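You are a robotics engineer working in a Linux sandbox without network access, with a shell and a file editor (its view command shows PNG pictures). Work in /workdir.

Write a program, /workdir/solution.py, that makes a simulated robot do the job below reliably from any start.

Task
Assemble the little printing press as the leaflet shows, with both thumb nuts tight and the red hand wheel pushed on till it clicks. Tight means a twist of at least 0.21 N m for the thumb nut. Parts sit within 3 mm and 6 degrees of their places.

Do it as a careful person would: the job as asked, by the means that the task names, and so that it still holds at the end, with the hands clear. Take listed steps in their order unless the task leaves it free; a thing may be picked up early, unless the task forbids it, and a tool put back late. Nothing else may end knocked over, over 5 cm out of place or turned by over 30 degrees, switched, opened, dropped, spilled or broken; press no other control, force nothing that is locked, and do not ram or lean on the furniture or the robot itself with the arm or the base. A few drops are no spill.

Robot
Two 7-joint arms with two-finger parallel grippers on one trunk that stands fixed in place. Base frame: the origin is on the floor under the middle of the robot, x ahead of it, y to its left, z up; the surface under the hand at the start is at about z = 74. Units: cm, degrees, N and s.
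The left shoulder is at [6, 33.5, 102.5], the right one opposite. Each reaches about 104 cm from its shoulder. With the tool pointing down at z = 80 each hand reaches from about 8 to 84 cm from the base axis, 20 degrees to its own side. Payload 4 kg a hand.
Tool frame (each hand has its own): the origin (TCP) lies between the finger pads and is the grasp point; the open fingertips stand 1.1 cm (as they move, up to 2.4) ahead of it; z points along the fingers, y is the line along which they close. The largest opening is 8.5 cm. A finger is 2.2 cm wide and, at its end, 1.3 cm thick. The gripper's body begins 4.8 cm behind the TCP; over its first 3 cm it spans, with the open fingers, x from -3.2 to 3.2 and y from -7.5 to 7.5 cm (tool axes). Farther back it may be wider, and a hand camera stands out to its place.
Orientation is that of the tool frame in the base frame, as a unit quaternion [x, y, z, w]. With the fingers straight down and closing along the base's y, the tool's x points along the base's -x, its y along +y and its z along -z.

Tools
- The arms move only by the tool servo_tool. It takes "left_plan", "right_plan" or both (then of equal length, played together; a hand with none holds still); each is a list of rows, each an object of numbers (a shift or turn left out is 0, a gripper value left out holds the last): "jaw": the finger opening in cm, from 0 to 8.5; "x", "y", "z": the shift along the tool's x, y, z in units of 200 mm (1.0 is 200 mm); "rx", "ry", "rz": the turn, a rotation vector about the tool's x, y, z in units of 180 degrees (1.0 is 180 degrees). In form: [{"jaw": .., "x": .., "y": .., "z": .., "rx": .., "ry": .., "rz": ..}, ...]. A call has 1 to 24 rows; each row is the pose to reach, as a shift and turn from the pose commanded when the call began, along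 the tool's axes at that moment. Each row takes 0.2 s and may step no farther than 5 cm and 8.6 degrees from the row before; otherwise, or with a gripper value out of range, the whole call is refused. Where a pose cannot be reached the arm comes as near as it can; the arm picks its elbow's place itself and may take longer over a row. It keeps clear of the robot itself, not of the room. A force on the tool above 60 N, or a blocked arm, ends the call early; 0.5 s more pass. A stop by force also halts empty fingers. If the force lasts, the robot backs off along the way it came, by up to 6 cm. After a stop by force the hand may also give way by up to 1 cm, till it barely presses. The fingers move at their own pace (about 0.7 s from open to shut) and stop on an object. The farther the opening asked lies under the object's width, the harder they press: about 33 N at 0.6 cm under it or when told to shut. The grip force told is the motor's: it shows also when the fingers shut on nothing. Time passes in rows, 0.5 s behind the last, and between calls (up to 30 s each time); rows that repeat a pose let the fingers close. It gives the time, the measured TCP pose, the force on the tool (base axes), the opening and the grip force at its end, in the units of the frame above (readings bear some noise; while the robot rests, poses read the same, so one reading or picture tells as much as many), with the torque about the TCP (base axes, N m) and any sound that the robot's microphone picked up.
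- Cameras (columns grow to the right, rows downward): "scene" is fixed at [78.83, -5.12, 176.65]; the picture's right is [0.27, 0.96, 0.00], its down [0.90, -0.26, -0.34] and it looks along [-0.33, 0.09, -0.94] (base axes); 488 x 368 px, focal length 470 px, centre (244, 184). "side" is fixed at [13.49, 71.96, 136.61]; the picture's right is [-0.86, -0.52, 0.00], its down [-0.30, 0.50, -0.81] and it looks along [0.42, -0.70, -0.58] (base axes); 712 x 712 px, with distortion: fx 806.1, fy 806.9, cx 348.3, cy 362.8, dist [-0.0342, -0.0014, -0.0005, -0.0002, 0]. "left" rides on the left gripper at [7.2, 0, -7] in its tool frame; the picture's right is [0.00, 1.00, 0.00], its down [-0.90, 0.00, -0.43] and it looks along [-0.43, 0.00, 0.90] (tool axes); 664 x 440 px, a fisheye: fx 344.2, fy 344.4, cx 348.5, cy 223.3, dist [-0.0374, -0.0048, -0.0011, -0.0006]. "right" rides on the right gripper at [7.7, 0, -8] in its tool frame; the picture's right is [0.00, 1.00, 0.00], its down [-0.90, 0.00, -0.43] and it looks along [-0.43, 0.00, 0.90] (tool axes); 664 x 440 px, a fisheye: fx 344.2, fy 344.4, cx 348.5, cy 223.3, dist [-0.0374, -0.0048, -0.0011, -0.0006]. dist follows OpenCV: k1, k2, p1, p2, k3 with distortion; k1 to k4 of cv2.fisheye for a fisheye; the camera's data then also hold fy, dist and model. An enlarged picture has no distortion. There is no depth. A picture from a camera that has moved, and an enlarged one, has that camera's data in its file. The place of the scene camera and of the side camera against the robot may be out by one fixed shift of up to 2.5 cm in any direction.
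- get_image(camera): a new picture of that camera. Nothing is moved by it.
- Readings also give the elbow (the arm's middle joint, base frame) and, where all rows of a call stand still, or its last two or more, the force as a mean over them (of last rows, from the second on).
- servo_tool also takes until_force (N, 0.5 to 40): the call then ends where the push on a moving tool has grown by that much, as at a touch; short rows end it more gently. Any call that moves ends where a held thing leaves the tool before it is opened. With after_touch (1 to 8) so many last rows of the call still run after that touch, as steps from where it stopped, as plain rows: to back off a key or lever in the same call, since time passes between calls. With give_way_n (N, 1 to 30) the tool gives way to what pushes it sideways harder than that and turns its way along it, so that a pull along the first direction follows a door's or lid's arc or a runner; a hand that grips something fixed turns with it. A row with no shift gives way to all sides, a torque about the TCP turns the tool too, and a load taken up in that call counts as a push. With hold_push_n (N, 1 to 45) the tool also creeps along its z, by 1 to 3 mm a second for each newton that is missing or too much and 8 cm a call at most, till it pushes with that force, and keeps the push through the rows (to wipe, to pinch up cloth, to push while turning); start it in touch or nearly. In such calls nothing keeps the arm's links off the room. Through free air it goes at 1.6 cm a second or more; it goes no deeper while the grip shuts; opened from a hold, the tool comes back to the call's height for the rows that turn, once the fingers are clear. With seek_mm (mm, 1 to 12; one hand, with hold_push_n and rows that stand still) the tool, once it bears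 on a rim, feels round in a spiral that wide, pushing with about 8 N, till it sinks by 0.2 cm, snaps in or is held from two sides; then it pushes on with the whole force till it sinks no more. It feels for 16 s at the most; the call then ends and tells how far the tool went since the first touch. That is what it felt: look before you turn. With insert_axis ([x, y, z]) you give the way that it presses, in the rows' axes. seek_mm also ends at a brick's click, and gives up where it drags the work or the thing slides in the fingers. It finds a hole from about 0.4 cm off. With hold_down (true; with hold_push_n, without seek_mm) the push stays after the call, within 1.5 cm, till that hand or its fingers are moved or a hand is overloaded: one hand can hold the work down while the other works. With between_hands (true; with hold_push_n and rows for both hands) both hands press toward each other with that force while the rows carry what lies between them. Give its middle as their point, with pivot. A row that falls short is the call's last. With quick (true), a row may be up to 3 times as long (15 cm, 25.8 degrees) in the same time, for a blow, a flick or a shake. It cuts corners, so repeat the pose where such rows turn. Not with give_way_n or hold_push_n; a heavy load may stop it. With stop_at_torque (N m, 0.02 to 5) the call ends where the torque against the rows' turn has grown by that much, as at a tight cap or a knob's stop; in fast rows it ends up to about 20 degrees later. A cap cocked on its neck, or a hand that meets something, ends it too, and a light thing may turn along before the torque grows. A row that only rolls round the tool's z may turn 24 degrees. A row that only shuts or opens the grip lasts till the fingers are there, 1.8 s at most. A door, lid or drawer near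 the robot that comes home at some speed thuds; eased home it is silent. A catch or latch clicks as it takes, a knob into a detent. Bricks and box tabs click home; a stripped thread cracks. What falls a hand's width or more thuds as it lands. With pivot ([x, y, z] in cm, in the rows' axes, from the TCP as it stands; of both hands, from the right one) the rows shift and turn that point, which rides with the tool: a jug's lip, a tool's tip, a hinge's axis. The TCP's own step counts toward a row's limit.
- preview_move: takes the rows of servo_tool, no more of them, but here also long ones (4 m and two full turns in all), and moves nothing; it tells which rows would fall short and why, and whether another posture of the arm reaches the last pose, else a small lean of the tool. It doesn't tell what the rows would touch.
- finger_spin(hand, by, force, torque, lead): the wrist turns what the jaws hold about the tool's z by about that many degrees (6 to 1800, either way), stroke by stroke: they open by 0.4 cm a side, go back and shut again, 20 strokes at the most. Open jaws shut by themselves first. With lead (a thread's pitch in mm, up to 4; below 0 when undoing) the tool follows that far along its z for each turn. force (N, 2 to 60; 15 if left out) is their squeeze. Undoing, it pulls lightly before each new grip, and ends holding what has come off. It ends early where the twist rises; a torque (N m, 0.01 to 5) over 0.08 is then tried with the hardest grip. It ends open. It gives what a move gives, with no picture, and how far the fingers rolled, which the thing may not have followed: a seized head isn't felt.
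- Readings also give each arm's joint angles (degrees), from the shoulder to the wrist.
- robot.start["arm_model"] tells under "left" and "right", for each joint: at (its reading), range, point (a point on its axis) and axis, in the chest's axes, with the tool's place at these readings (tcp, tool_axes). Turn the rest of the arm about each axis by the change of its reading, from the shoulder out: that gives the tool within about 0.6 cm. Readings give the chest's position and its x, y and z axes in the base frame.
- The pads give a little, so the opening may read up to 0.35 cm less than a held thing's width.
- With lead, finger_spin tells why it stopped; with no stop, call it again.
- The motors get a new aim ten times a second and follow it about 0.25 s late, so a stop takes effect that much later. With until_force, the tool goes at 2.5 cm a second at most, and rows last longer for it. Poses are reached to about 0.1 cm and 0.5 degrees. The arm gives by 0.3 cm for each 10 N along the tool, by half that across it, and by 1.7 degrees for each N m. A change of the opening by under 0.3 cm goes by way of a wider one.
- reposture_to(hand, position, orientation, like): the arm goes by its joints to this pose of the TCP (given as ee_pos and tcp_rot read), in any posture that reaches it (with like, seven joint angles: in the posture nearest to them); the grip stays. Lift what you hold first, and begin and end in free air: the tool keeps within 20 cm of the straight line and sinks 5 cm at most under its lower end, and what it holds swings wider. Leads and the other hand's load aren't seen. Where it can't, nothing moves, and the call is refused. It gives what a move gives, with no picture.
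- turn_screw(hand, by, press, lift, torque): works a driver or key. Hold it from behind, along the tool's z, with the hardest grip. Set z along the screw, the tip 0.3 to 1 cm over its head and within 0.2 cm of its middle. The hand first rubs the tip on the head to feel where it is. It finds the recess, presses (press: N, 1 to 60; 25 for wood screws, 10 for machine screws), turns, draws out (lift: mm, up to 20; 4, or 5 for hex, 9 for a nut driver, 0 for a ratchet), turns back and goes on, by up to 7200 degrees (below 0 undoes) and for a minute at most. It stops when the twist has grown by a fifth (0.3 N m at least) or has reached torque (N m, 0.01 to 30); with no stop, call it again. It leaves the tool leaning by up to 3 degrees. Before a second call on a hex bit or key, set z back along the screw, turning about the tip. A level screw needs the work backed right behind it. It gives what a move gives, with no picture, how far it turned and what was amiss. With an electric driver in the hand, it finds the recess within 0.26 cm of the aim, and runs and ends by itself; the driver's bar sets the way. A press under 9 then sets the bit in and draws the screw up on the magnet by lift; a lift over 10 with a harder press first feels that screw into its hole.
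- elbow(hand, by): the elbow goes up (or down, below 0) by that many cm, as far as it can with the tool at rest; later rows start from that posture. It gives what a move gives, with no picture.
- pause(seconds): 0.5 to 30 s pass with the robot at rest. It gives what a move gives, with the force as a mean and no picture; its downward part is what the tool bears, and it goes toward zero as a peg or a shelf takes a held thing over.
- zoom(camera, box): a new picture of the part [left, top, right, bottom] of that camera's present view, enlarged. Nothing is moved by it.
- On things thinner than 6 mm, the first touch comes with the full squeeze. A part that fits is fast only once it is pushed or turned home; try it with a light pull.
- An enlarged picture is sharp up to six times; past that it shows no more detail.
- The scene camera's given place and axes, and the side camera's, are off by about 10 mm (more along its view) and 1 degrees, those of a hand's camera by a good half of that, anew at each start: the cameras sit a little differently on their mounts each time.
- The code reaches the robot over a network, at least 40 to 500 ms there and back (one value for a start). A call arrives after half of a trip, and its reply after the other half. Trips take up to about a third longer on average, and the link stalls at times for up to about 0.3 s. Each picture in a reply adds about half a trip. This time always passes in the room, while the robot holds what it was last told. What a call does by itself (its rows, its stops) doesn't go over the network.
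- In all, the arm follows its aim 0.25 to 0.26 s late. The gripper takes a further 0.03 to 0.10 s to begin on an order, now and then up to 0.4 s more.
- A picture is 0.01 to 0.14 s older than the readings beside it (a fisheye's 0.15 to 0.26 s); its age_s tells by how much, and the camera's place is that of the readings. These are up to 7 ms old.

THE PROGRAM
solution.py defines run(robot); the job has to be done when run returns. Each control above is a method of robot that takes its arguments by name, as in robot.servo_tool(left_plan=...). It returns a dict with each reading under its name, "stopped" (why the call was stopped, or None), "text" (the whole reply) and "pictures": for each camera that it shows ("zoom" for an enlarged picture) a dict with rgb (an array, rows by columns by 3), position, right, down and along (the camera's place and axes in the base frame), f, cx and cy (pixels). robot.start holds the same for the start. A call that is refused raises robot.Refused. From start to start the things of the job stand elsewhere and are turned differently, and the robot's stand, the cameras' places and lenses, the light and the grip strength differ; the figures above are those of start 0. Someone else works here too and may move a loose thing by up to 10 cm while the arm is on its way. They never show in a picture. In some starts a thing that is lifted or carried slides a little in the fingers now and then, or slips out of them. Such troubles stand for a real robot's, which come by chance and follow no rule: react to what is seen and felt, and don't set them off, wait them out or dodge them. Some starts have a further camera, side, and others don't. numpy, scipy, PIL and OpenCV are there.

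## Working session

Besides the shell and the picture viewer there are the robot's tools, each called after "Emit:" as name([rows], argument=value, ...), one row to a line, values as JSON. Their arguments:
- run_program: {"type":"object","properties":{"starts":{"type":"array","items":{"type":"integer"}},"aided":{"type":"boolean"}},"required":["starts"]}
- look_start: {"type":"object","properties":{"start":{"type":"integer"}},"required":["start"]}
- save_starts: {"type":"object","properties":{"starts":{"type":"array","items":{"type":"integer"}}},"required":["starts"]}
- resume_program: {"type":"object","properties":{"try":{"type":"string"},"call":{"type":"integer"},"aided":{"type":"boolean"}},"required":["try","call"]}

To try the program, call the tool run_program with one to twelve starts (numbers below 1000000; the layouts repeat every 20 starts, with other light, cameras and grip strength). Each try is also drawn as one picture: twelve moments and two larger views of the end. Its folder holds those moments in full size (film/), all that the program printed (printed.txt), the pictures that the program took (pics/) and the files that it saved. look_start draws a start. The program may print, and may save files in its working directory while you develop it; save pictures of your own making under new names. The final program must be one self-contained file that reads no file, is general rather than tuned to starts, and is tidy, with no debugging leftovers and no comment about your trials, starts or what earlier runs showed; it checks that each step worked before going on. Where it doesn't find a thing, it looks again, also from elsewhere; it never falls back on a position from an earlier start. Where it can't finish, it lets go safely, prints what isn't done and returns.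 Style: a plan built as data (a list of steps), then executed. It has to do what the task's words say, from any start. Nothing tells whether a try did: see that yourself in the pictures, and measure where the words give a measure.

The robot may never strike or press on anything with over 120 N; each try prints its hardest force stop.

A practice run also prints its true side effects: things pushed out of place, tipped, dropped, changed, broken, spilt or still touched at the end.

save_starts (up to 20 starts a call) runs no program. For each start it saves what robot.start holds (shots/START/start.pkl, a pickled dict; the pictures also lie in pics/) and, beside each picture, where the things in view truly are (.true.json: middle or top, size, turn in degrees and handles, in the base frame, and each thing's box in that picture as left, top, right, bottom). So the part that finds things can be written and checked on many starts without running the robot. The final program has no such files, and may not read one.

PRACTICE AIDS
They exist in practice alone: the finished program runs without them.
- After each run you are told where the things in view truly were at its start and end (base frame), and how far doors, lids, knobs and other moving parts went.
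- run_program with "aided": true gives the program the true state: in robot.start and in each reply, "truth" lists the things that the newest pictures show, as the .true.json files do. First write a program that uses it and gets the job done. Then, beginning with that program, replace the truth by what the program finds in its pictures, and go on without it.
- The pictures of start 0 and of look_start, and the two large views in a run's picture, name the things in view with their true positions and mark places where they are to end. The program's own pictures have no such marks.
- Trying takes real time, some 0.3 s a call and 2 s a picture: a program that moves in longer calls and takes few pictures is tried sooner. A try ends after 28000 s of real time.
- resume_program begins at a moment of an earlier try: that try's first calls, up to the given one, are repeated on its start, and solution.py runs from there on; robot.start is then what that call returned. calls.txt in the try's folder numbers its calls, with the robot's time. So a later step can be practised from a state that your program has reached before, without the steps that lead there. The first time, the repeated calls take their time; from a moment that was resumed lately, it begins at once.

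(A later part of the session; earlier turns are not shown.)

Emit:
save_starts(starts=[340,341,342,343,344,345,346,347,348,349,350,351,352,353,354,355,356,357,358,359])

```text
shots/340: start.pkl, pics/000_scene.true.json, pics/000_right.true.json, pics/000_left.true.json, pics/000_side.true.json
shots/341: start.pkl, pics/000_scene.true.json, pics/000_right.true.json, pics/000_left.true.json, pics/000_side.true.json
shots/342: start.pkl, pics/000_scene.true.json, pics/000_right.true.json, pics/000_left.true.json, pics/000_side.true.json
shots/343: start.pkl, pics/000_scene.true.json, pics/000_right.true.json, pics/000_left.true.json, pics/000_side.true.json
shots/344: start.pkl, pics/000_scene.true.json, pics/000_right.true.json, pics/000_left.true.json, pics/000_side.true.json
shots/345: start.pkl, pics/000_scene.true.json, pics/000_right.true.json, pics/000_left.true.json, pics/000_side.true.json
shots/346: start.pkl, pics/000_scene.true.json, pics/000_right.true.json, pics/000_left.true.json, pics/000_side.true.json
shots/347: start.pkl, pics/000_scene.true.json, pics/000_right.true.json, pics/000_left.true.json, pics/000_side.true.json
shots/348: start.pkl, pics/000_scene.true.json, pics/000_right.true.json, pics/000_left.true.json, pics/000_side.true.json
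shots/349: start.pkl, pics/000_scene.true.json, pics/000_right.true.json, pics/000_left.true.json, pics/000_side.true.json
shots/350: start.pkl, pics/000_scene.true.json, pics/000_right.true.json, pics/000_left.true.json, pics/000_side.true.json
shots/351: start.pkl, pics/000_scene.true.json, pics/000_right.true.json, pics/000_left.true.json, pics/000_side.true.json
shots/352: start.pkl, pics/000_scene.true.json, pics/000_right.true.json, pics/000_left.true.json, pics/000_side.true.json
shots/353: start.pkl, pics/000_scene.true.json, pics/000_right.true.json, pics/000_left.true.json, pics/000_side.true.json
shots/354: start.pkl, pics/000_scene.true.json, pics/000_right.true.json, pics/000_left.true.json, pics/000_side.true.json
shots/355: start.pkl, pics/000_scene.true.json, pics/000_right.true.json, pics/000_left.true.json, pics/000_side.true.json
shots/356: start.pkl, pics/000_scene.true.json, pics/000_right.true.json, pics/000_left.true.json, pics/000_side.true.json
shots/357: start.pkl, pics/000_scene.true.json, pics/000_right.true.json, pics/000_left.true.json, pics/000_side.true.json
shots/358: start.pkl, pics/000_scene.true.json, pics/000_right.true.json, pics/000_left.true.json, pics/000_side.true.json
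shots/359: start.pkl, pics/000_scene.true.json, pics/000_right.true.json, pics/000_left.true.json, pics/000_side.true.json
```

Emit:
save_starts(starts=[360,361,362,363,364,365,366,367,368,369,370,371,372,373,374,375,376,377,378,379])

```text
shots/360: start.pkl, pics/000_scene.true.json, pics/000_right.true.json, pics/000_left.true.json, pics/000_side.true.json
shots/361: start.pkl, pics/000_scene.true.json, pics/000_right.true.json, pics/000_left.true.json, pics/000_side.true.json
shots/362: start.pkl, pics/000_scene.true.json, pics/000_right.true.json, pics/000_left.true.json, pics/000_side.true.json
shots/363: start.pkl, pics/000_scene.true.json, pics/000_right.true.json, pics/000_left.true.json, pics/000_side.true.json
shots/364: start.pkl, pics/000_scene.true.json, pics/000_right.true.json, pics/000_left.true.json, pics/000_side.true.json
shots/365: start.pkl, pics/000_scene.true.json, pics/000_right.true.json, pics/000_left.true.json, pics/000_side.true.json
shots/366: start.pkl, pics/000_scene.true.json, pics/000_right.true.json, pics/000_left.true.json, pics/000_side.true.json
shots/367: start.pkl, pics/000_scene.true.json, pics/000_right.true.json, pics/000_left.true.json, pics/000_side.true.json
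shots/368: start.pkl, pics/000_scene.true.json, pics/000_right.true.json, pics/000_left.true.json, pics/000_side.true.json
shots/369: start.pkl, pics/000_scene.true.json, pics/000_right.true.json, pics/000_left.true.json, pics/000_side.true.json
shots/370: start.pkl, pics/000_scene.true.json, pics/000_right.true.json, pics/000_left.true.json, pics/000_side.true.json
shots/371: start.pkl, pics/000_scene.true.json, pics/000_right.true.json, pics/000_left.true.json, pics/000_side.true.json
shots/372: start.pkl, pics/000_scene.true.json, pics/000_right.true.json, pics/000_left.true.json, pics/000_side.true.json
shots/373: start.pkl, pics/000_scene.true.json, pics/000_right.true.json, pics/000_left.true.json, pics/000_side.true.json
shots/374: start.pkl, pics/000_scene.true.json, pics/000_right.true.json, pics/000_left.true.json, pics/000_side.true.json
shots/375: start.pkl, pics/000_scene.true.json, pics/000_right.true.json, pics/000_left.true.json, pics/000_side.true.json
shots/376: start.pkl, pics/000_scene.true.json, pics/000_right.true.json, pics/000_left.true.json, pics/000_side.true.json
shots/377: start.pkl, pics/000_scene.true.json, pics/000_right.true.json, pics/000_left.true.json, pics/000_side.true.json
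shots/378: start.pkl, pics/000_scene.true.json, pics/000_right.true.json, pics/000_left.true.json, pics/000_side.true.json
shots/379: start.pkl, pics/000_scene.true.json, pics/000_right.true.json, pics/000_left.true.json, pics/000_side.true.json
```

Emit:
save_starts(starts=[380,381,382,383,384,385,386,387,388,389,390,391,392,393,394,395,396,397,398,399])

```text
shots/380: start.pkl, pics/000_scene.true.json, pics/000_right.true.json, pics/000_left.true.json, pics/000_side.true.json
shots/381: start.pkl, pics/000_scene.true.json, pics/000_right.true.json, pics/000_left.true.json, pics/000_side.true.json
shots/382: start.pkl, pics/000_scene.true.json, pics/000_right.true.json, pics/000_left.true.json, pics/000_side.true.json
shots/383: start.pkl, pics/000_scene.true.json, pics/000_right.true.json, pics/000_left.true.json, pics/000_side.true.json
shots/384: start.pkl, pics/000_scene.true.json, pics/000_right.true.json, pics/000_left.true.json, pics/000_side.true.json
shots/385: start.pkl, pics/000_scene.true.json, pics/000_right.true.json, pics/000_left.true.json, pics/000_side.true.json
shots/386: start.pkl, pics/000_scene.true.json, pics/000_right.true.json, pics/000_left.true.json, pics/000_side.true.json
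shots/387: start.pkl, pics/000_scene.true.json, pics/000_right.true.json, pics/000_left.true.json, pics/000_side.true.json
shots/388: start.pkl, pics/000_scene.true.json, pics/000_right.true.json, pics/000_left.true.json, pics/000_side.true.json
shots/389: start.pkl, pics/000_scene.true.json, pics/000_right.true.json, pics/000_left.true.json, pics/000_side.true.json
shots/390: start.pkl, pics/000_scene.true.json, pics/000_right.true.json, pics/000_left.true.json, pics/000_side.true.json
shots/391: start.pkl, pics/000_scene.true.json, pics/000_right.true.json, pics/000_left.true.json, pics/000_side.true.json
shots/392: start.pkl, pics/000_scene.true.json, pics/000_right.true.json, pics/000_left.true.json, pics/000_side.true.json
shots/393: start.pkl, pics/000_scene.true.json, pics/000_right.true.json, pics/000_left.true.json, pics/000_side.true.json
shots/394: start.pkl, pics/000_scene.true.json, pics/000_right.true.json, pics/000_left.true.json, pics/000_side.true.json
shots/395: start.pkl, pics/000_scene.true.json, pics/000_right.true.json, pics/000_left.true.json, pics/000_side.true.json
shots/396: start.pkl, pics/000_scene.true.json, pics/000_right.true.json, pics/000_left.true.json, pics/000_side.true.json
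shots/397: start.pkl, pics/000_scene.true.json, pics/000_right.true.json, pics/000_left.true.json, pics/000_side.true.json
shots/398: start.pkl, pics/000_scene.true.json, pics/000_right.true.json, pics/000_left.true.json, pics/000_side.true.json
shots/399: start.pkl, pics/000_scene.true.json, pics/000_right.true.json, pics/000_left.true.json, pics/000_side.true.json
```

```bash
cd /workdir; cat > dev/t_light.py <<'EOF'
exec(open('/workdir/dev/core.py').read())
def stats(rgb):
    f=rgb.astype(np.float32); g=f.mean(2); hp=g-cv2.GaussianBlur(g,(0,0),1.2); m=np.percentile(f.reshape(-1,3),75,axis=0)
    return m[1],np.log(m[0]/m[1]),np.log(m[2]/m[1]),np.median(abs(hp)),np.percentile(abs(hp),99.5)/m[1],(f.min(2)>250).mean()
rows={}
for d in [f'/workdir/shots/{n}' for n in range(300,400)]+sorted(glob.glob('/workdir/runs/02[012]_start*'))+sorted(glob.glob('/workdir/runs/017_start*')):
    for cam in ('left','right'):
        rows[int(d[-3:]),cam]=stats(cv2.imread(f'{d}/pics/000_{cam}.png')[:,:,::-1])
K=list(rows); V=np.array([rows[k] for k in K])
lay=np.array([(k[0]%20)*2+(k[1]=='left') for k in K])
for l in set(lay): V[lay==l,1:3]-=np.median(V[lay==l,1:3],axis=0); V[lay==l,0]/=np.median(V[lay==l,0]); V[lay==l,4]/=np.median(V[lay==l,4])
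for j,name in enumerate(('bright','red','blue','grain','sharp')):
    o=np.argsort(V[:,j]); f=lambda idx:' '.join(f'{K[i][0]}{K[i][1][0]}:{V[i,j]:.2f}' for i in idx)
    print(name,'LOW',f(o[:6]),' HIGH',f(o[::-1][:7]))
print(rows[229,'left'])
pickle.dump((K,V),open('/tmp/light.pkl','wb'))
EOF
python3 dev/t_light.py
```

```text
bright LOW 212l:0.70 243l:0.72 205l:0.74 226l:0.75 336r:0.76 206l:0.80  HIGH 316l:1.47 229l:1.42 320r:1.39 320l:1.38 385r:1.34 227r:1.34 217r:1.31
red LOW 316l:-0.13 393r:-0.10 369l:-0.10 389r:-0.10 346r:-0.09 229l:-0.09  HIGH 351l:0.12 313r:0.08 231r:0.08 341r:0.08 321r:0.07 210l:0.06 343r:0.06
blue LOW 350r:-0.09 225l:-0.09 236r:-0.08 350l:-0.08 261l:-0.08 249l:-0.08  HIGH 346r:0.10 217l:0.09 205r:0.09 221r:0.09 326r:0.08 389r:0.07 347r:0.07
grain LOW 206l:0.62 212l:0.64 243l:0.64 200r:0.64 337l:0.64 394l:0.64  HIGH 204l:0.97 228r:0.94 398l:0.93 314r:0.93 358l:0.93 370r:0.90 211l:0.90
sharp LOW 394l:0.47 368r:0.50 316l:0.52 394r:0.54 342l:0.56 341r:0.56  HIGH 397r:1.82 323r:1.74 313r:1.71 367r:1.63 230l:1.59 218r:1.57 357l:1.56
(np.float32(251.0), np.float32(0.015810607), np.float32(-0.1548149), np.float32(0.7227707), np.float32(0.10618452), np.float64(0.14824411281489594))
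```

```bash
cd /workdir && cat dev/build.sh && CLEAN=1 dev/build.sh && python3 dev/lint.py; wc solution.py; diff <(cat dev/solution_clean_022.py) solution.py
```

```text
#!/bin/bash
# build.sh [extra.py] ; REPLAY="('folder',n)" optional; CLEAN=1 for the bare program
cd /workdir
if [ -n "$CLEAN" ]; then cat src/[a-z]_*.py | grep -v '#DBG$' > solution.py; exit; fi
{ cat src/[a-z]_*.py; [ -n "$1" ] && cat $1; echo "REPLAY=${REPLAY:-None}; DROPS=${DROPS:-None}; CAP=${CAP:-3000}"; cat dev/hook.py; } > solution.py
long 1941 123 FERN_STEP = Step("set the fern block in the bed", FERN_BLOCK, shift(0,
no docstring: pose(4) camera_pose(3) sample(4) rod(3) shown(3) cost(5)
1972 lines
  1972  12263 100656 solution.py
6a7
> from collections.abc import Callable
250a252,255
>     def shades(self, points):
>         """How bright the picture is at rows of points, in its red channel."""
>         return sample(self.rgb, self.project(points))[..., 0]
> 
537c542,543
<     """How much speaks for a part at a pose in all, and the share of its edges and colour that does."""
---
>     """How much speaks for a part at a pose in all, with the benefit of the doubt for standing upright,
>     and the share of its edges and colour that does."""
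546c552,553
<     return (agreed - 0.3).sum(), agreed.sum() / max(len(agreed), 0.3 * part.shape.sharp.sum())
---
>     share = agreed.sum() / max(len(agreed), 0.3 * part.shape.sharp.sum())
>     return (agreed - 0.3).sum() * share * (1.1 if tilt(part.top(T)) < 10 else 1.0), share
641c648,666
< BOARD_LEVEL, BOARD_THICKNESS = 74.6, 0.6
---
> def long_leaves(view, T):
>     """How much of the spot where the fern's longest leaves belong is darker than the spot opposite."""
>     leaves = box(np.arange(-0.8, 0.3, 0.1), np.arange(1.0, 1.45, 0.1), [0.7])[None]
>     spots, mirrored = (view.shades(apply(at, leaves)) for at in (T, T @ turn("z", 180)))
>     return np.mean(spots < 0.8 * np.median(mirrored))
> 
> 
> def pocket_rim(view, T):
>     """How much of the rim of the bed's pocket shows as a dark line; glare may wash out part of it."""
>     circle = lathe([(0, 1)], sides=40)
>     rim = circle / abs(circle).max(1, keepdims=True) * (1.88, 2.07, 0)
>     crossings = apply(T, rim[:, None] * np.linspace(0.65, 1.2, 12)[:, None] + (0, POCKET_Y, 0.55))
>     shades = view.shades(crossings)
>     dark = shades.min(1) < 0.94 * shades[:, [0, -1]].min(1)
>     return np.where(view.sees(crossings[:, 0]) & view.sees(crossings[:, -1]), dark, UNSEEN).mean()
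> 
> 
> BOARD_LEVEL, BOARD_THICKNESS, POCKET_Y = 74.6, 0.6, -5.61
> UNSEEN = 0.15                   # the share of an emblem that is taken to show where it cannot be seen
652c677
<             [(oblong((-1.88, 1.88), (-7.69, -3.54), 0.55), UP)])
---
>             [(oblong((-1.88, 1.88), (POCKET_Y - 2.07, POCKET_Y + 2.07), 0.55), UP)])
654d678
< LONG_LEAVES = box(np.arange(-0.8, 0.3, 0.1), np.arange(1.0, 1.45, 0.1), [0.7])
707c731
<     emblem: np.ndarray = None   # dark points that tell its twins apart
---
>     emblem: Callable = None     # measures, for a view and a pose, a mark on top that tells its twins apart
741,745c765
<             if unit(view.eye - twin[:3, 3]) @ twin[:3, 2] < 0.2:
<                 return 0.15
<             spots, mirrored = (sample(view.rgb, view.project(apply(at, self.emblem))[None])[0, :, 0]
<                                for at in (twin, twin @ turn("z", 180)))
<             return np.mean(spots < 0.8 * np.median(mirrored))
---
>             return self.emblem(view, twin) if unit(view.eye - twin[:3, 3]) @ twin[:3, 2] > 0.2 else UNSEEN
805c825
<                  sides=(-UP, X, -X), sure=0.66)
---
>                  HALF_TURNS, (X,), emblem=pocket_rim, sure=0.66)
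809c829
<                   HALF_TURNS, (X, Y), emblem=LONG_LEAVES, sure=0.68, sinks=0.45)
---
>                   HALF_TURNS, (X, Y), emblem=long_leaves, sure=0.68, sinks=0.45)
1921c1941
< FERN_STEP = Step("set the fern block in the bed", FERN_BLOCK, shift(0, -5.61, 0.8), 0.45, enough=0.13, carrier=BED_STEP)
---
> FERN_STEP = Step("set the fern block in the bed", FERN_BLOCK, shift(0, POCKET_Y, 0.8), 0.45, enough=0.13, carrier=BED_STEP)
```

```bash
cd /workdir && sed -n 1,520p solution.py
```

```text
"""Assembles the little printing press as its leaflet shows.

The hand cameras are calibrated on the press frame. Each part is then found by colour, measured by
fitting its edges, picked up, measured again in the fingers, set in under a force guard and checked.
Poses are 4 x 4 matrices; units are cm, degrees, N and N m.
"""
from collections.abc import Callable
from copy import copy
from dataclasses import dataclass, replace
from functools import lru_cache
from itertools import islice, permutations, product

import cv2
import numpy as np
from scipy.spatial import ConvexHull
from scipy.spatial.transform import Rotation

inv, norm = np.linalg.inv, np.linalg.norm
X, Y, UP = np.eye(3)


class Setback(Exception):
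    """A step did not work out this time."""


class DeadEnd(Exception):
    """Trying again will not help."""


# ---------------------------------------------------------------------------------------- geometry

def pose(position=(0, 0, 0), axes=np.eye(3)):
    T = np.eye(4)
    T[:3, :3], T[:3, 3] = axes, position
    return T


def shift(x=0.0, y=0.0, z=0.0):
    return pose((x, y, z))


def spin(vector):
    return cv2.Rodrigues(np.asarray(vector, float))[0]


def turn(axis, degrees):
    return pose(axes=spin(np.eye(3)["xyz".index(axis)] * np.radians(degrees)))


def rotvec(axes):
    return Rotation.from_matrix(axes[:3, :3]).as_rotvec()


def angle(a, b):
    """The angle between the orientations of two poses."""
    return np.degrees(np.arccos(np.clip(((a[:3, :3] * b[:3, :3]).sum() - 1) / 2, -1, 1)))


def heading(T):
    """The turn about the vertical that is contained in a rotation."""
    z, w = Rotation.from_matrix(T[:3, :3]).as_quat()[2:]
    return (np.degrees(2 * np.arctan2(z, w)) + 180) % 360 - 180


def tilt(direction):
    """How far a direction leans from straight up."""
    return np.degrees(np.arccos(np.clip(direction[2], -1, 1)))


def aligning(source, target):
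    """The least turn that takes one direction into another."""
    return pose(axes=Rotation.align_vectors([target], [source])[0].as_matrix())


def apart(a, b):
    return norm(a[:3, 3] - b[:3, 3])


def between(a, b, share):
    """The pose at this share of the way from one pose to another."""
    return pose(a[:3, 3] + share * (b - a)[:3, 3], spin(share * rotvec(b @ inv(a))) @ a[:3, :3])


def apply(T, points):
    return np.asarray(points, float) @ T[:3, :3].T + T[:3, 3]


def unit(vectors):
    return vectors / np.maximum(norm(vectors, axis=-1, keepdims=True), 1e-9)


def box(xs, ys, zs):
    return np.array(list(product(xs, ys, zs)), float)


def prism(xs, outline):
    """The corners of a (y, z) outline that is drawn out along x."""
    return np.array([(x, y, z) for x in xs for y, z in outline], float)


def lathe(profile, axis="z", centre=(0, 0, 0), sides=36):
    """The corners of a body turned from a profile of (height, radius) pairs."""
    a = (np.arange(sides) + 0.5) * 2 * np.pi / sides
    points = np.vstack([np.c_[r * np.cos(a), r * np.sin(a), np.full(sides, h)] for h, r in profile])
    return np.roll(points, "xyz".index(axis) + 1, axis=1) + centre


def oblong(xs, ys, z):
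    """The corners of a level rectangle, in their order round it."""
    return box(xs, ys, [z])[[0, 1, 3, 2]]


class Shape:
    """A body of convex pieces, with sample points along its edges and along marks on its faces."""

    def __init__(self, pieces, marks=(), spacing=0.2):
        self.pieces, self.corners, self.planes = pieces, np.vstack(pieces), []
        self.radius = norm(self.corners, axis=1).max()
        self.spheres = [(piece.mean(0), norm(piece - piece.mean(0), axis=1).max()) for piece in pieces]
        edges = []
        for corners in pieces:
            hull = ConvexHull(corners)
            self.planes.append(np.unique(hull.equations.round(5), axis=0))
            normals = hull.equations[:, :3]
            edges += [(*corners[np.delete(hull.simplices[i], c)], normals[i], normals[j])
                      for (i, c), j in np.ndenumerate(hull.neighbors)
                      if j > i and normals[i] @ normals[j] < 0.9999]
        samples = self._sampled(edges, spacing)
        points, _, first, second = samples
        buried = self.holds(points + 0.02 * first - 0.004 * second)
        buried |= self.holds(points + 0.02 * second - 0.004 * first)
        samples = samples[:, ~buried]
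        for loop, normal in marks:
            lines = [(a, b, normal, normal) for a, b in zip(loop, np.roll(loop, -1, 0))]
            samples = np.concatenate([samples, self._sampled(lines, spacing)], axis=1)
        self.points, self.tangents, self.first, self.second = samples
        bend = (self.first * self.second).sum(1)
        self.sharp = (bend < 0.6) | (bend > 0.9999)

    @staticmethod
    def _sampled(edges, spacing):
        """Points along the edges, each with its edge's direction and the normals of the two faces."""
        rows = []
        for a, b, first, second in edges:
            count = max(1, round(norm(b - a) / spacing))
            along = unit(b - a)
            rows += [(a + (b - a) * (i + 0.5) / count, along, first, second) for i in range(count)]
        return np.array(rows, float).transpose(1, 0, 2)

    def holds(self, points, depth=0.0):
        """Which points lie at least this deep inside the body."""
        return np.any([(points @ p[:, :3].T + p[:, 3]).max(1) < -depth for p in self.planes], axis=0)

    def entries(self, origins, directions, margin=0.0):
        """How many of its lengths each ray runs until it enters the body; infinite for a miss."""
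        nearest, directions = np.full(len(origins), np.inf), np.broadcast_to(directions, origins.shape)
        rays = unit(directions)
        for planes, (centre, radius) in zip(self.planes, self.spheres):
            offsets = centre - origins
            near = np.flatnonzero((offsets ** 2).sum(1) - (offsets * rays).sum(1) ** 2 < (radius + 0.3) ** 2)
            if len(near):
                outside = origins[near] @ planes[:, :3].T + planes[:, 3] - margin
                rate = directions[near] @ planes[:, :3].T
                crossing = -outside / np.where(rate == 0, 1e-12, rate)
                enter = np.where(rate < 0, crossing, 0).max(1).clip(0)
                leave = np.where(rate >= 0, crossing, np.inf).min(1)
                nearest[near] = np.minimum(nearest[near], np.where(enter < leave, enter, np.inf))
        return nearest

    def hides(self, eye, points, margin=-0.012):
        """Which points the body hides from an eye."""
        return self.entries(points, eye - points, margin) < 1

    def visible(self, eye):
        """Which edge samples an eye sees as outline or as a sharp edge."""
        sight = eye - self.points
        a, b = (sight * self.first).sum(1), (sight * self.second).sum(1)
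        index = np.flatnonzero((a * b < 0) | (self.sharp & (a > 0) & (b > 0)))
        return index[~self.hides(eye, self.points[index])]


# ------------------------------------------------------------------------------------------ vision

NO_TILTING = (0, 0, 0, 1e7, 1e7, 0)
COLOURS = {
    "ground": lambda light, greener, bluer:
        (abs(light + 0.15) < 0.6) & (abs(bluer + 0.03) < 0.13) & (abs(greener + 0.13) < 0.2),
    "green": lambda light, greener, bluer: greener - 0.4 * abs(bluer) > 0.08,
    "yellow": lambda light, greener, bluer: (bluer < -0.24) & (greener > -0.55),
    "red": lambda light, greener, bluer: (greener < -0.4) & (bluer > -0.15),
    "black": lambda light, greener, bluer: (light < -0.5) & (bluer > 0.06) & (abs(greener - 0.05) < 0.12),
    "white": lambda light, greener, bluer: (light > -0.05) & (bluer > 0.085),
    "grey": lambda light, greener, bluer: (light > -0.9) & (bluer > 0.085) & (abs(greener - 0.07) < 0.1),
}


def to_pixels(lens, points):
    """Projects points given in the camera's own axes."""
    x, y, z = np.moveaxis(points, -1, 0)
    if lens.get("model") == "fisheye":
        r = np.maximum(np.hypot(x, y), 1e-9)
        theta = np.minimum(np.arctan2(r, z), 1.4)
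        gain = theta * np.polyval([*lens["dist"][::-1], 1], theta ** 2) / r
    else:
        gain = 1 / np.maximum(z, 1e-3)
    return np.stack([lens["cx"] - 0.5 + lens["f"] * x * gain,
                     lens["cy"] - 0.5 + lens.get("fy", lens["f"]) * y * gain], axis=-1)


def camera_pose(picture):
    axes = np.c_[picture["right"], picture["down"], picture["along"]]
    return pose(picture["position"], Rotation.from_matrix(axes).as_matrix())


def sample(image, pixels):
    pixels = pixels.astype(np.float32)
    return cv2.remap(image, pixels[..., 0], pixels[..., 1], cv2.INTER_LINEAR,
                     borderMode=cv2.BORDER_REPLICATE)


class View:
    """A picture, the pose of the arm's tool (or of the fixed camera) and the bodies that may hide things."""

    def __init__(self, picture, arm, tool, hand=(), bodies=()):
        self.picture, self.arm, self.tool = picture, arm, tool
        self.hand, self.blockers = hand, [*hand, *bodies]
        self.rgb = cv2.GaussianBlur(picture["rgb"].astype(np.float32), (0, 0), 0.9)
        self.tone = np.sqrt(self.rgb / 255 + 0.02)
        self.size = np.array(self.rgb.shape[1::-1])

    @property
    def camera(self):
        return self.tool @ self.arm.mount if self.arm else self.tool

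    @property
    def eye(self):
        return self.camera[:3, 3]

    def among(self, bodies):
        """The same view, with only the hand and these bodies in the way."""
        view = copy(self)
        view.blockers = [*self.hand, *bodies]
        return view

    def project(self, points):
        return to_pixels(self.picture, apply(inv(self.camera), points))

    def scale(self, point):
        """Pixels per cm at a point."""
        return self.picture["f"] / norm(point - self.eye)

    def shades(self, points):
        """How bright the picture is at rows of points, in its red channel."""
        return sample(self.rgb, self.project(points))[..., 0]

    def frames(self, points):
        """Which points lie within the picture."""
        pixels = self.project(points)
        return ((pixels > 5) & (pixels < self.size - 6)).all(-1)

    def sees(self, points):
        """Which points lie within the picture and are not hidden."""
        free = self.frames(points)
        for shape, T in self.blockers:
            free &= ~shape.hides(apply(inv(T), self.eye), apply(inv(T), points), 0.0)
        return free

    def edges(self, shape, T, reach):
        """For the shape's visible edge samples: where they are, the way across each edge, how far
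        that way the picture's own edge lies, and how clear it is."""
        index = shape.visible(apply(inv(T), self.eye))
        index = index[self.sees(apply(T, shape.points[index]))]
        if not len(index):
            return np.zeros((0, 3)), np.zeros((0, 3)), np.zeros(0), np.zeros(0)
        points, tangents = apply(T, shape.points[index]), shape.tangents[index] @ T[:3, :3].T
        across = unit(np.cross(points - self.eye, tangents))
        pixels = self.project(points)
        along = unit(self.project(points + 0.01 * tangents) - pixels)
        normal = along[:, ::-1] * [1, -1]
        scale = ((self.project(points + 0.01 * across) - pixels) * normal).sum(1) / 0.01
        span = max(1.5, reach * np.abs(scale).mean())
        steps = np.arange(-np.ceil(span) - 2, np.ceil(span) + 2.1, 0.5)
        lines = pixels[:, None] + steps[:, None] * normal[:, None]
        profile = sum(sample(self.tone, lines + side * along[:, None]) for side in (-1.5, 0, 1.5)) / 3
        slope = norm(profile[:, 2:] - profile[:, :-2], axis=2)
        before, here, after, steps = slope[:, :-2], slope[:, 1:-1], slope[:, 2:], steps[2:-2]
        merit = np.minimum(here, 0.1 + 0.2 * here) * np.exp(-0.7 * (steps / span) ** 2)
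        merit *= (here >= after) & (here > before)
        best = np.arange(len(index)), merit.argmax(1)
        curve = np.minimum(before[best] - 2 * here[best] + after[best], -1e-6)
        offset = steps[best[1]] + 0.25 * (before[best] - after[best]) / curve
        return points, across, offset / scale, np.clip(here[best] / 0.04, 0, 1) * (merit[best] > 0)


def fit(shape, T, views, reaches, stiffness=0.0, axes=np.eye(3), calibrate=False):
    """Moves a shape until its edges lie on those in the views. The stiffness holds its shifts and
    turns along the given axes back; with calibrate, the camera's mount is fitted along with it."""
    count = 12 if calibrate else 6
    hold = np.r_[np.broadcast_to(stiffness, 6), np.zeros(count - 6)]
    moved = np.zeros(count)
    for reach in reaches:
        rows, offsets, weights = [], [], []
        for view in views:
            points, across, offset, clarity = view.edges(shape, T, reach)
            row = [across @ axes, np.cross(points - T[:3, 3], across) @ axes]
            if calibrate:
                own = view.camera[:3, :3]
                row += [-across @ own, -np.cross(points - view.eye, across) @ own]
            rows.append(np.hstack(row))
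            offsets.append(offset)
            weights.append(clarity)
        J, offset, clarity = np.vstack(rows), np.hstack(offsets), np.hstack(weights)
        step = np.zeros(count)
        for power in (1, 1, 2, 2, 2):
            weight = clarity / (1 + ((offset - J @ step) / (0.3 * reach)) ** 2) ** power
            step = np.linalg.solve(J.T @ (J * weight[:, None]) + np.diag(hold + 0.05),
                                   J.T @ (weight * offset) - hold * moved)
        moved += step
        T = pose(T[:3, 3] + axes @ step[:3], spin(axes @ step[3:6]) @ T[:3, :3])
        if calibrate:
            views[0].arm.mount = views[0].arm.mount @ pose(step[6:9], spin(step[9:]))
    return T


def agreement(shape, T, views, tolerance=0.05):
    """For each visible edge sample of a shape, how well the pictures bear it out, from 0 to 1."""
    offset, clarity = np.hstack([view.edges(shape, T, 2 * tolerance)[2:] for view in views])
    return np.minimum(2 * clarity, 1) * np.exp(-(offset / tolerance) ** 2)


def support(shape, T, views, tolerance=0.05):
    """The share of a shape's visible edges that the pictures bear out."""
    agreed = agreement(shape, T, views, tolerance)
    return agreed.sum() / max(len(agreed), 25)


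def best_fit(shape, guesses, views, stiffness, reluctance, axes=np.eye(3)):
    """Fits a shape from one guess after another until the pictures bear it out well; gives the best
    pose and its support. Leaving the first guess costs up to the reluctance, least along the z axis."""
    fits = []
    for guess in guesses:
        T = fit(shape, guess, views, (0.3, 0.2, 0.12, 0.08, 0.05, 0.05), stiffness, axes)
        change = abs((T - guesses[0])[:3, 3] @ axes) @ (3.2, 3.2, 0.8) + 0.07 * angle(T, guesses[0])
        score = support(shape, T, views, 0.04)
        fits.append((score - reluctance * min(1.0, change), T, score))
        if fits[-1][0] > 0.8 - 0.25 * reluctance:
            break
    return max(fits, key=lambda entry: entry[0])[1:]


def is_deep_green(rgb):
    return (rgb[..., 1] + 8 > 1.13 * (rgb[..., 0] + 8)) & (rgb[..., 1] > 25)


def board_colour(view, frame):
    """The colour that the beige board under the press frame has in this picture."""
    around = box(np.arange(-11, 19.1), np.arange(-38, 38.1), [0])
    around = apply(frame, around[(np.abs(around[:, 0]) > 7) | (np.abs(around[:, 1]) > 10.5)])
    colours = sample(view.rgb, view.project(around)[None])[0]
    colours = colours[view.sees(around) & ~is_deep_green(colours)]
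    return np.median(colours if len(colours) > 30 else view.rgb.reshape(-1, 3), axis=0)


def coloured(rgb, board, name):
    """Which pixels have the named colour, judged against the board's to allow for the light."""
    red, green, blue = np.moveaxis(np.log((rgb + 8) / (board + 8)), -1, 0)
    return COLOURS[name](green, green - red, blue - green)


def hull_measures(pixels):
    """The middle and the area of the convex hull of some pixels."""
    moments = cv2.moments(cv2.convexHull(pixels.astype(np.float32)))
    return np.array([moments["m10"], moments["m01"]]) / moments["m00"], moments["m00"]


def frame_in(view, T):
    """The press frame's pose from one enlarged picture, beginning with its green silhouette."""
    green = coloured(view.rgb, board_colour(view, T), "green").astype(np.uint8)
    green = cv2.morphologyEx(green, cv2.MORPH_OPEN, np.ones((7, 7)))
    outlines = cv2.findContours(green, cv2.RETR_EXTERNAL, cv2.CHAIN_APPROX_NONE)[0]
    if not outlines:
        return T, 0.0
    middle, area = hull_measures(max(outlines, key=cv2.contourArea)[:, 0])
    casting = FRAME.corners[FRAME.corners[:, 2] < 9.9]
    best = T, 0.0
    for yaw in (0, 8, -8, 18, -18, 30, -30, 45, -45):
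        guess = T @ turn("z", yaw)
        for _ in range(6):
            drawn, drawn_area = hull_measures(view.project(apply(guess, casting)))
            centre = apply(inv(view.camera), apply(guess, (0, 0, 3)))
            slide = np.r_[(middle - drawn) * centre[2] / view.picture["f"], 0]
            step = (centre + slide) * np.clip(np.sqrt(drawn_area / area), 0.9, 1.1) - centre
            guess = pose(view.camera[:3, :3] @ step) @ guess
        guess = fit(FRAME, guess, [view], (0.6, 0.5, 0.4), (0, 0, 0, 3e4, 3e4, 0))
        guess = fit(FRAME, guess, [view], (0.3, 0.2, 0.12, 0.08))
        best = max(best, (guess, support(FRAME, guess, [view], 0.07)), key=lambda pair: pair[1])
        if best[1] > 0.6:
            break
    return best


class Grid:
    """A level grid over part of the table, onto which pictures are laid."""

    def __init__(self, centre, half_sizes, cell):
        self.cell = cell
        offsets = [cell * np.arange(-round(half / cell), round(half / cell) + 1) for half in half_sizes]
        self.points = np.dstack(np.meshgrid(*offsets, [0.0], indexing="ij")) + centre
        self.shape = self.points.shape[:2]

    def laid(self, view, image):
        return sample(image.astype(np.float32), view.project(self.points))

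    def seen(self, view, bodies=()):
        """Which cells a picture shows, leaving out the silhouettes of its blockers and of the bodies."""
        hidden, origin = np.zeros(self.shape, np.uint8), self.points[0, 0]
        for shape, T in view.blockers + list(bodies):
            for corners in shape.pieces:
                rays = apply(T, corners) - view.eye
                spots = view.eye + rays * (origin[2] - view.eye[2]) / np.minimum(rays[:, 2:], -0.5)
                cells = np.rint((spots - origin)[:, 1::-1] / self.cell).astype(np.int32)
                cv2.fillConvexPoly(hidden, cv2.convexHull(cells), 1)
        return view.frames(self.points) & (cv2.dilate(hidden, np.ones((3, 3))) == 0)

    def share(self, image, yaw, outer, inner=(0, 0), ahead=0.0):
        """The mean of a map over a turned rectangle, less an inner one, round every cell."""
        count = int(np.ceil((norm(outer) / 2 + abs(ahead)) / self.cell))
        x, y = np.mgrid[-count:count + 1, -count:count + 1] * self.cell
        c, s = np.cos(np.radians(yaw)), np.sin(np.radians(yaw))
        along, across = 2 * np.abs(c * x + s * y - ahead), 2 * np.abs(c * y - s * x)
        kernel = (along <= outer[0]) & (across <= outer[1]) & ~((along < inner[0]) & (across < inner[1]))
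        return cv2.filter2D(image, -1, kernel / kernel.sum(), borderType=cv2.BORDER_CONSTANT)

    def peaks(self, scores, least, spacing):
        """The best places of a map, best first."""
        scores, found = scores.copy(), []
        while scores.max() > least and len(found) < 6:
            found.append((scores.max(), self.points[np.unravel_index(scores.argmax(), self.shape)]))
            scores[norm(self.points - found[-1][1], axis=2) < spacing] = 0
        return found


def sightings(part, views, grid, frame, bodies):
    """Where patches of the part's colour and size show in whole pictures, the likeliest first."""
    best = np.zeros(grid.shape)
    patch = np.array(part.patch)
    for view in views:
        usable, board = grid.seen(view, bodies), board_colour(view, frame)
        own, ground = (grid.laid(view, coloured(view.rgb, board, name)) * usable
                       for name in (part.colour, "ground"))
        ground = np.maximum(ground, 0.6 * ~usable).astype(np.float32)
        steepness = unit(view.eye - grid.points)[..., 2]
        for yaw in range(0, 180, 15) if patch[0] != patch[1] else (0,):
            inside = grid.share(own, yaw, patch)
            alike, bare = (grid.share(image, yaw, patch + 5, patch + 2.4) for image in (own, ground))
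            best = np.maximum(best, (inside - 2 * alike) * (0.3 + 0.7 * bare) * (0.4 + 0.6 * steepness))
    return [place for _, place in grid.peaks(best, 0.2, 0.5 * patch[0] + 1.2)]


def changes(before, after, spots, near):
    """Of the spots, those at which two pictures of the fixed camera differ, the large and near ones first."""
    changed = norm(after.tone - before.tone, axis=2) > 0.045
    changed = cv2.morphologyEx(changed.astype(np.uint8), cv2.MORPH_CLOSE, np.ones((5, 5)))
    _, _, sizes, middles = cv2.connectedComponentsWithStats(changed)
    pixels, found = after.project(spots), []
    for size, middle in zip(sizes[1:, cv2.CC_STAT_AREA], middles[1:]):
        misses = norm(pixels - middle, axis=1)
        if size >= 8 and misses.min() < 4:
            place = spots[np.argmin(misses - 0.3 * spots[:, 2])]
            found.append((norm((place - near)[:2]) - 0.3 * min(size, 50), place))
    return [place for _, place in sorted(found, key=lambda pair: pair[0])]


def frame_among(views, grid):
    """The press frame's rough pose: the patch of deep green that is as large as its base."""
    seen = [grid.seen(view) for view in views]
    green = sum(grid.laid(view, is_deep_green(view.rgb)) * mask for view, mask in zip(views, seen))
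    green = (green / np.maximum(sum(seen), 1)).astype(np.float32)
    found = []
    for yaw in range(-90, 90, 3):
        scores = grid.share(green, yaw, (12, 19)) - grid.share(green, yaw, (16, 23), (12, 19))
        found += [(score, shift(*place[:2], BOARD_LEVEL) @ turn("z", yaw))
                  for score, place in grid.peaks(scores, 0.35, 200)]
    return max(found, key=lambda pair: pair[0], default=(0, None))[1]


def leaflet_in(views, grid, frame):
    """The pose of the leaflet's foot: a long white strip with bare ground before it and beside it."""
    white = np.max([grid.laid(view, coloured(view.rgb, board_colour(view, frame), "white")) * grid.seen(view)
                    for view in views], axis=0)
    found = []
    for yaw in heading(frame) + np.arange(-12, 13, 2):
        scores = grid.share(white, yaw, (1.5, 42), ahead=0.75) - grid.share(white, yaw, (1.5, 42), ahead=-1.0)
        scores -= 0.3 * grid.share(white, yaw, (1.5, 48), (2, 43), ahead=0.75)
        found += [(score, pose(place) @ turn("z", yaw)) for score, place in grid.peaks(scores, 0.55, 100)]
    return max(found, key=lambda pair: pair[0], default=(0, None))[1]


def edge_responses(image):
    """For eight directions, how near each cell lies to an edge across that direction."""
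    dx, dy = np.gradient(image, axis=(0, 1))
    slopes = [norm(np.cos(a) * dx + np.sin(a) * dy, axis=2) for a in np.arange(8) * np.pi / 8]
    maps = []
    for k, slope in enumerate(slopes):
        edge = np.clip((slope - 1.5 * slopes[k - 4]) / 0.035, 0, 1).astype(np.float32)
        maps.append(np.maximum.reduce([weight * cv2.dilate(edge, np.ones((size, size)))
                                       for size, weight in ((1, 1.0), (3, 0.85), (5, 0.45))]))
    return np.array(maps) - 0.5 * np.mean(maps, axis=0)


def search(shape, views, centre, guesses, scope):
    """Slides each guess (axes, and heights to try) over a level plane round the centre; gives the
    poses that match the pictures' edges best."""
    cell = max(0.08, shape.radius / 45)
    grid = Grid(centre, [1.3 * shape.radius + scope + 1.5] * 2, cell)
    maps = [edge_responses(grid.laid(view, cv2.GaussianBlur(view.tone, (0, 0), 0.4 * cell * view.scale(centre))))
            for view in views]
    slides = np.array(list(product(range(-int(scope / cell), int(scope / cell) + 1, 2), repeat=2)))
    flat_slides = slides[:, 0] * grid.shape[1] + slides[:, 1]
    ranked = []
```

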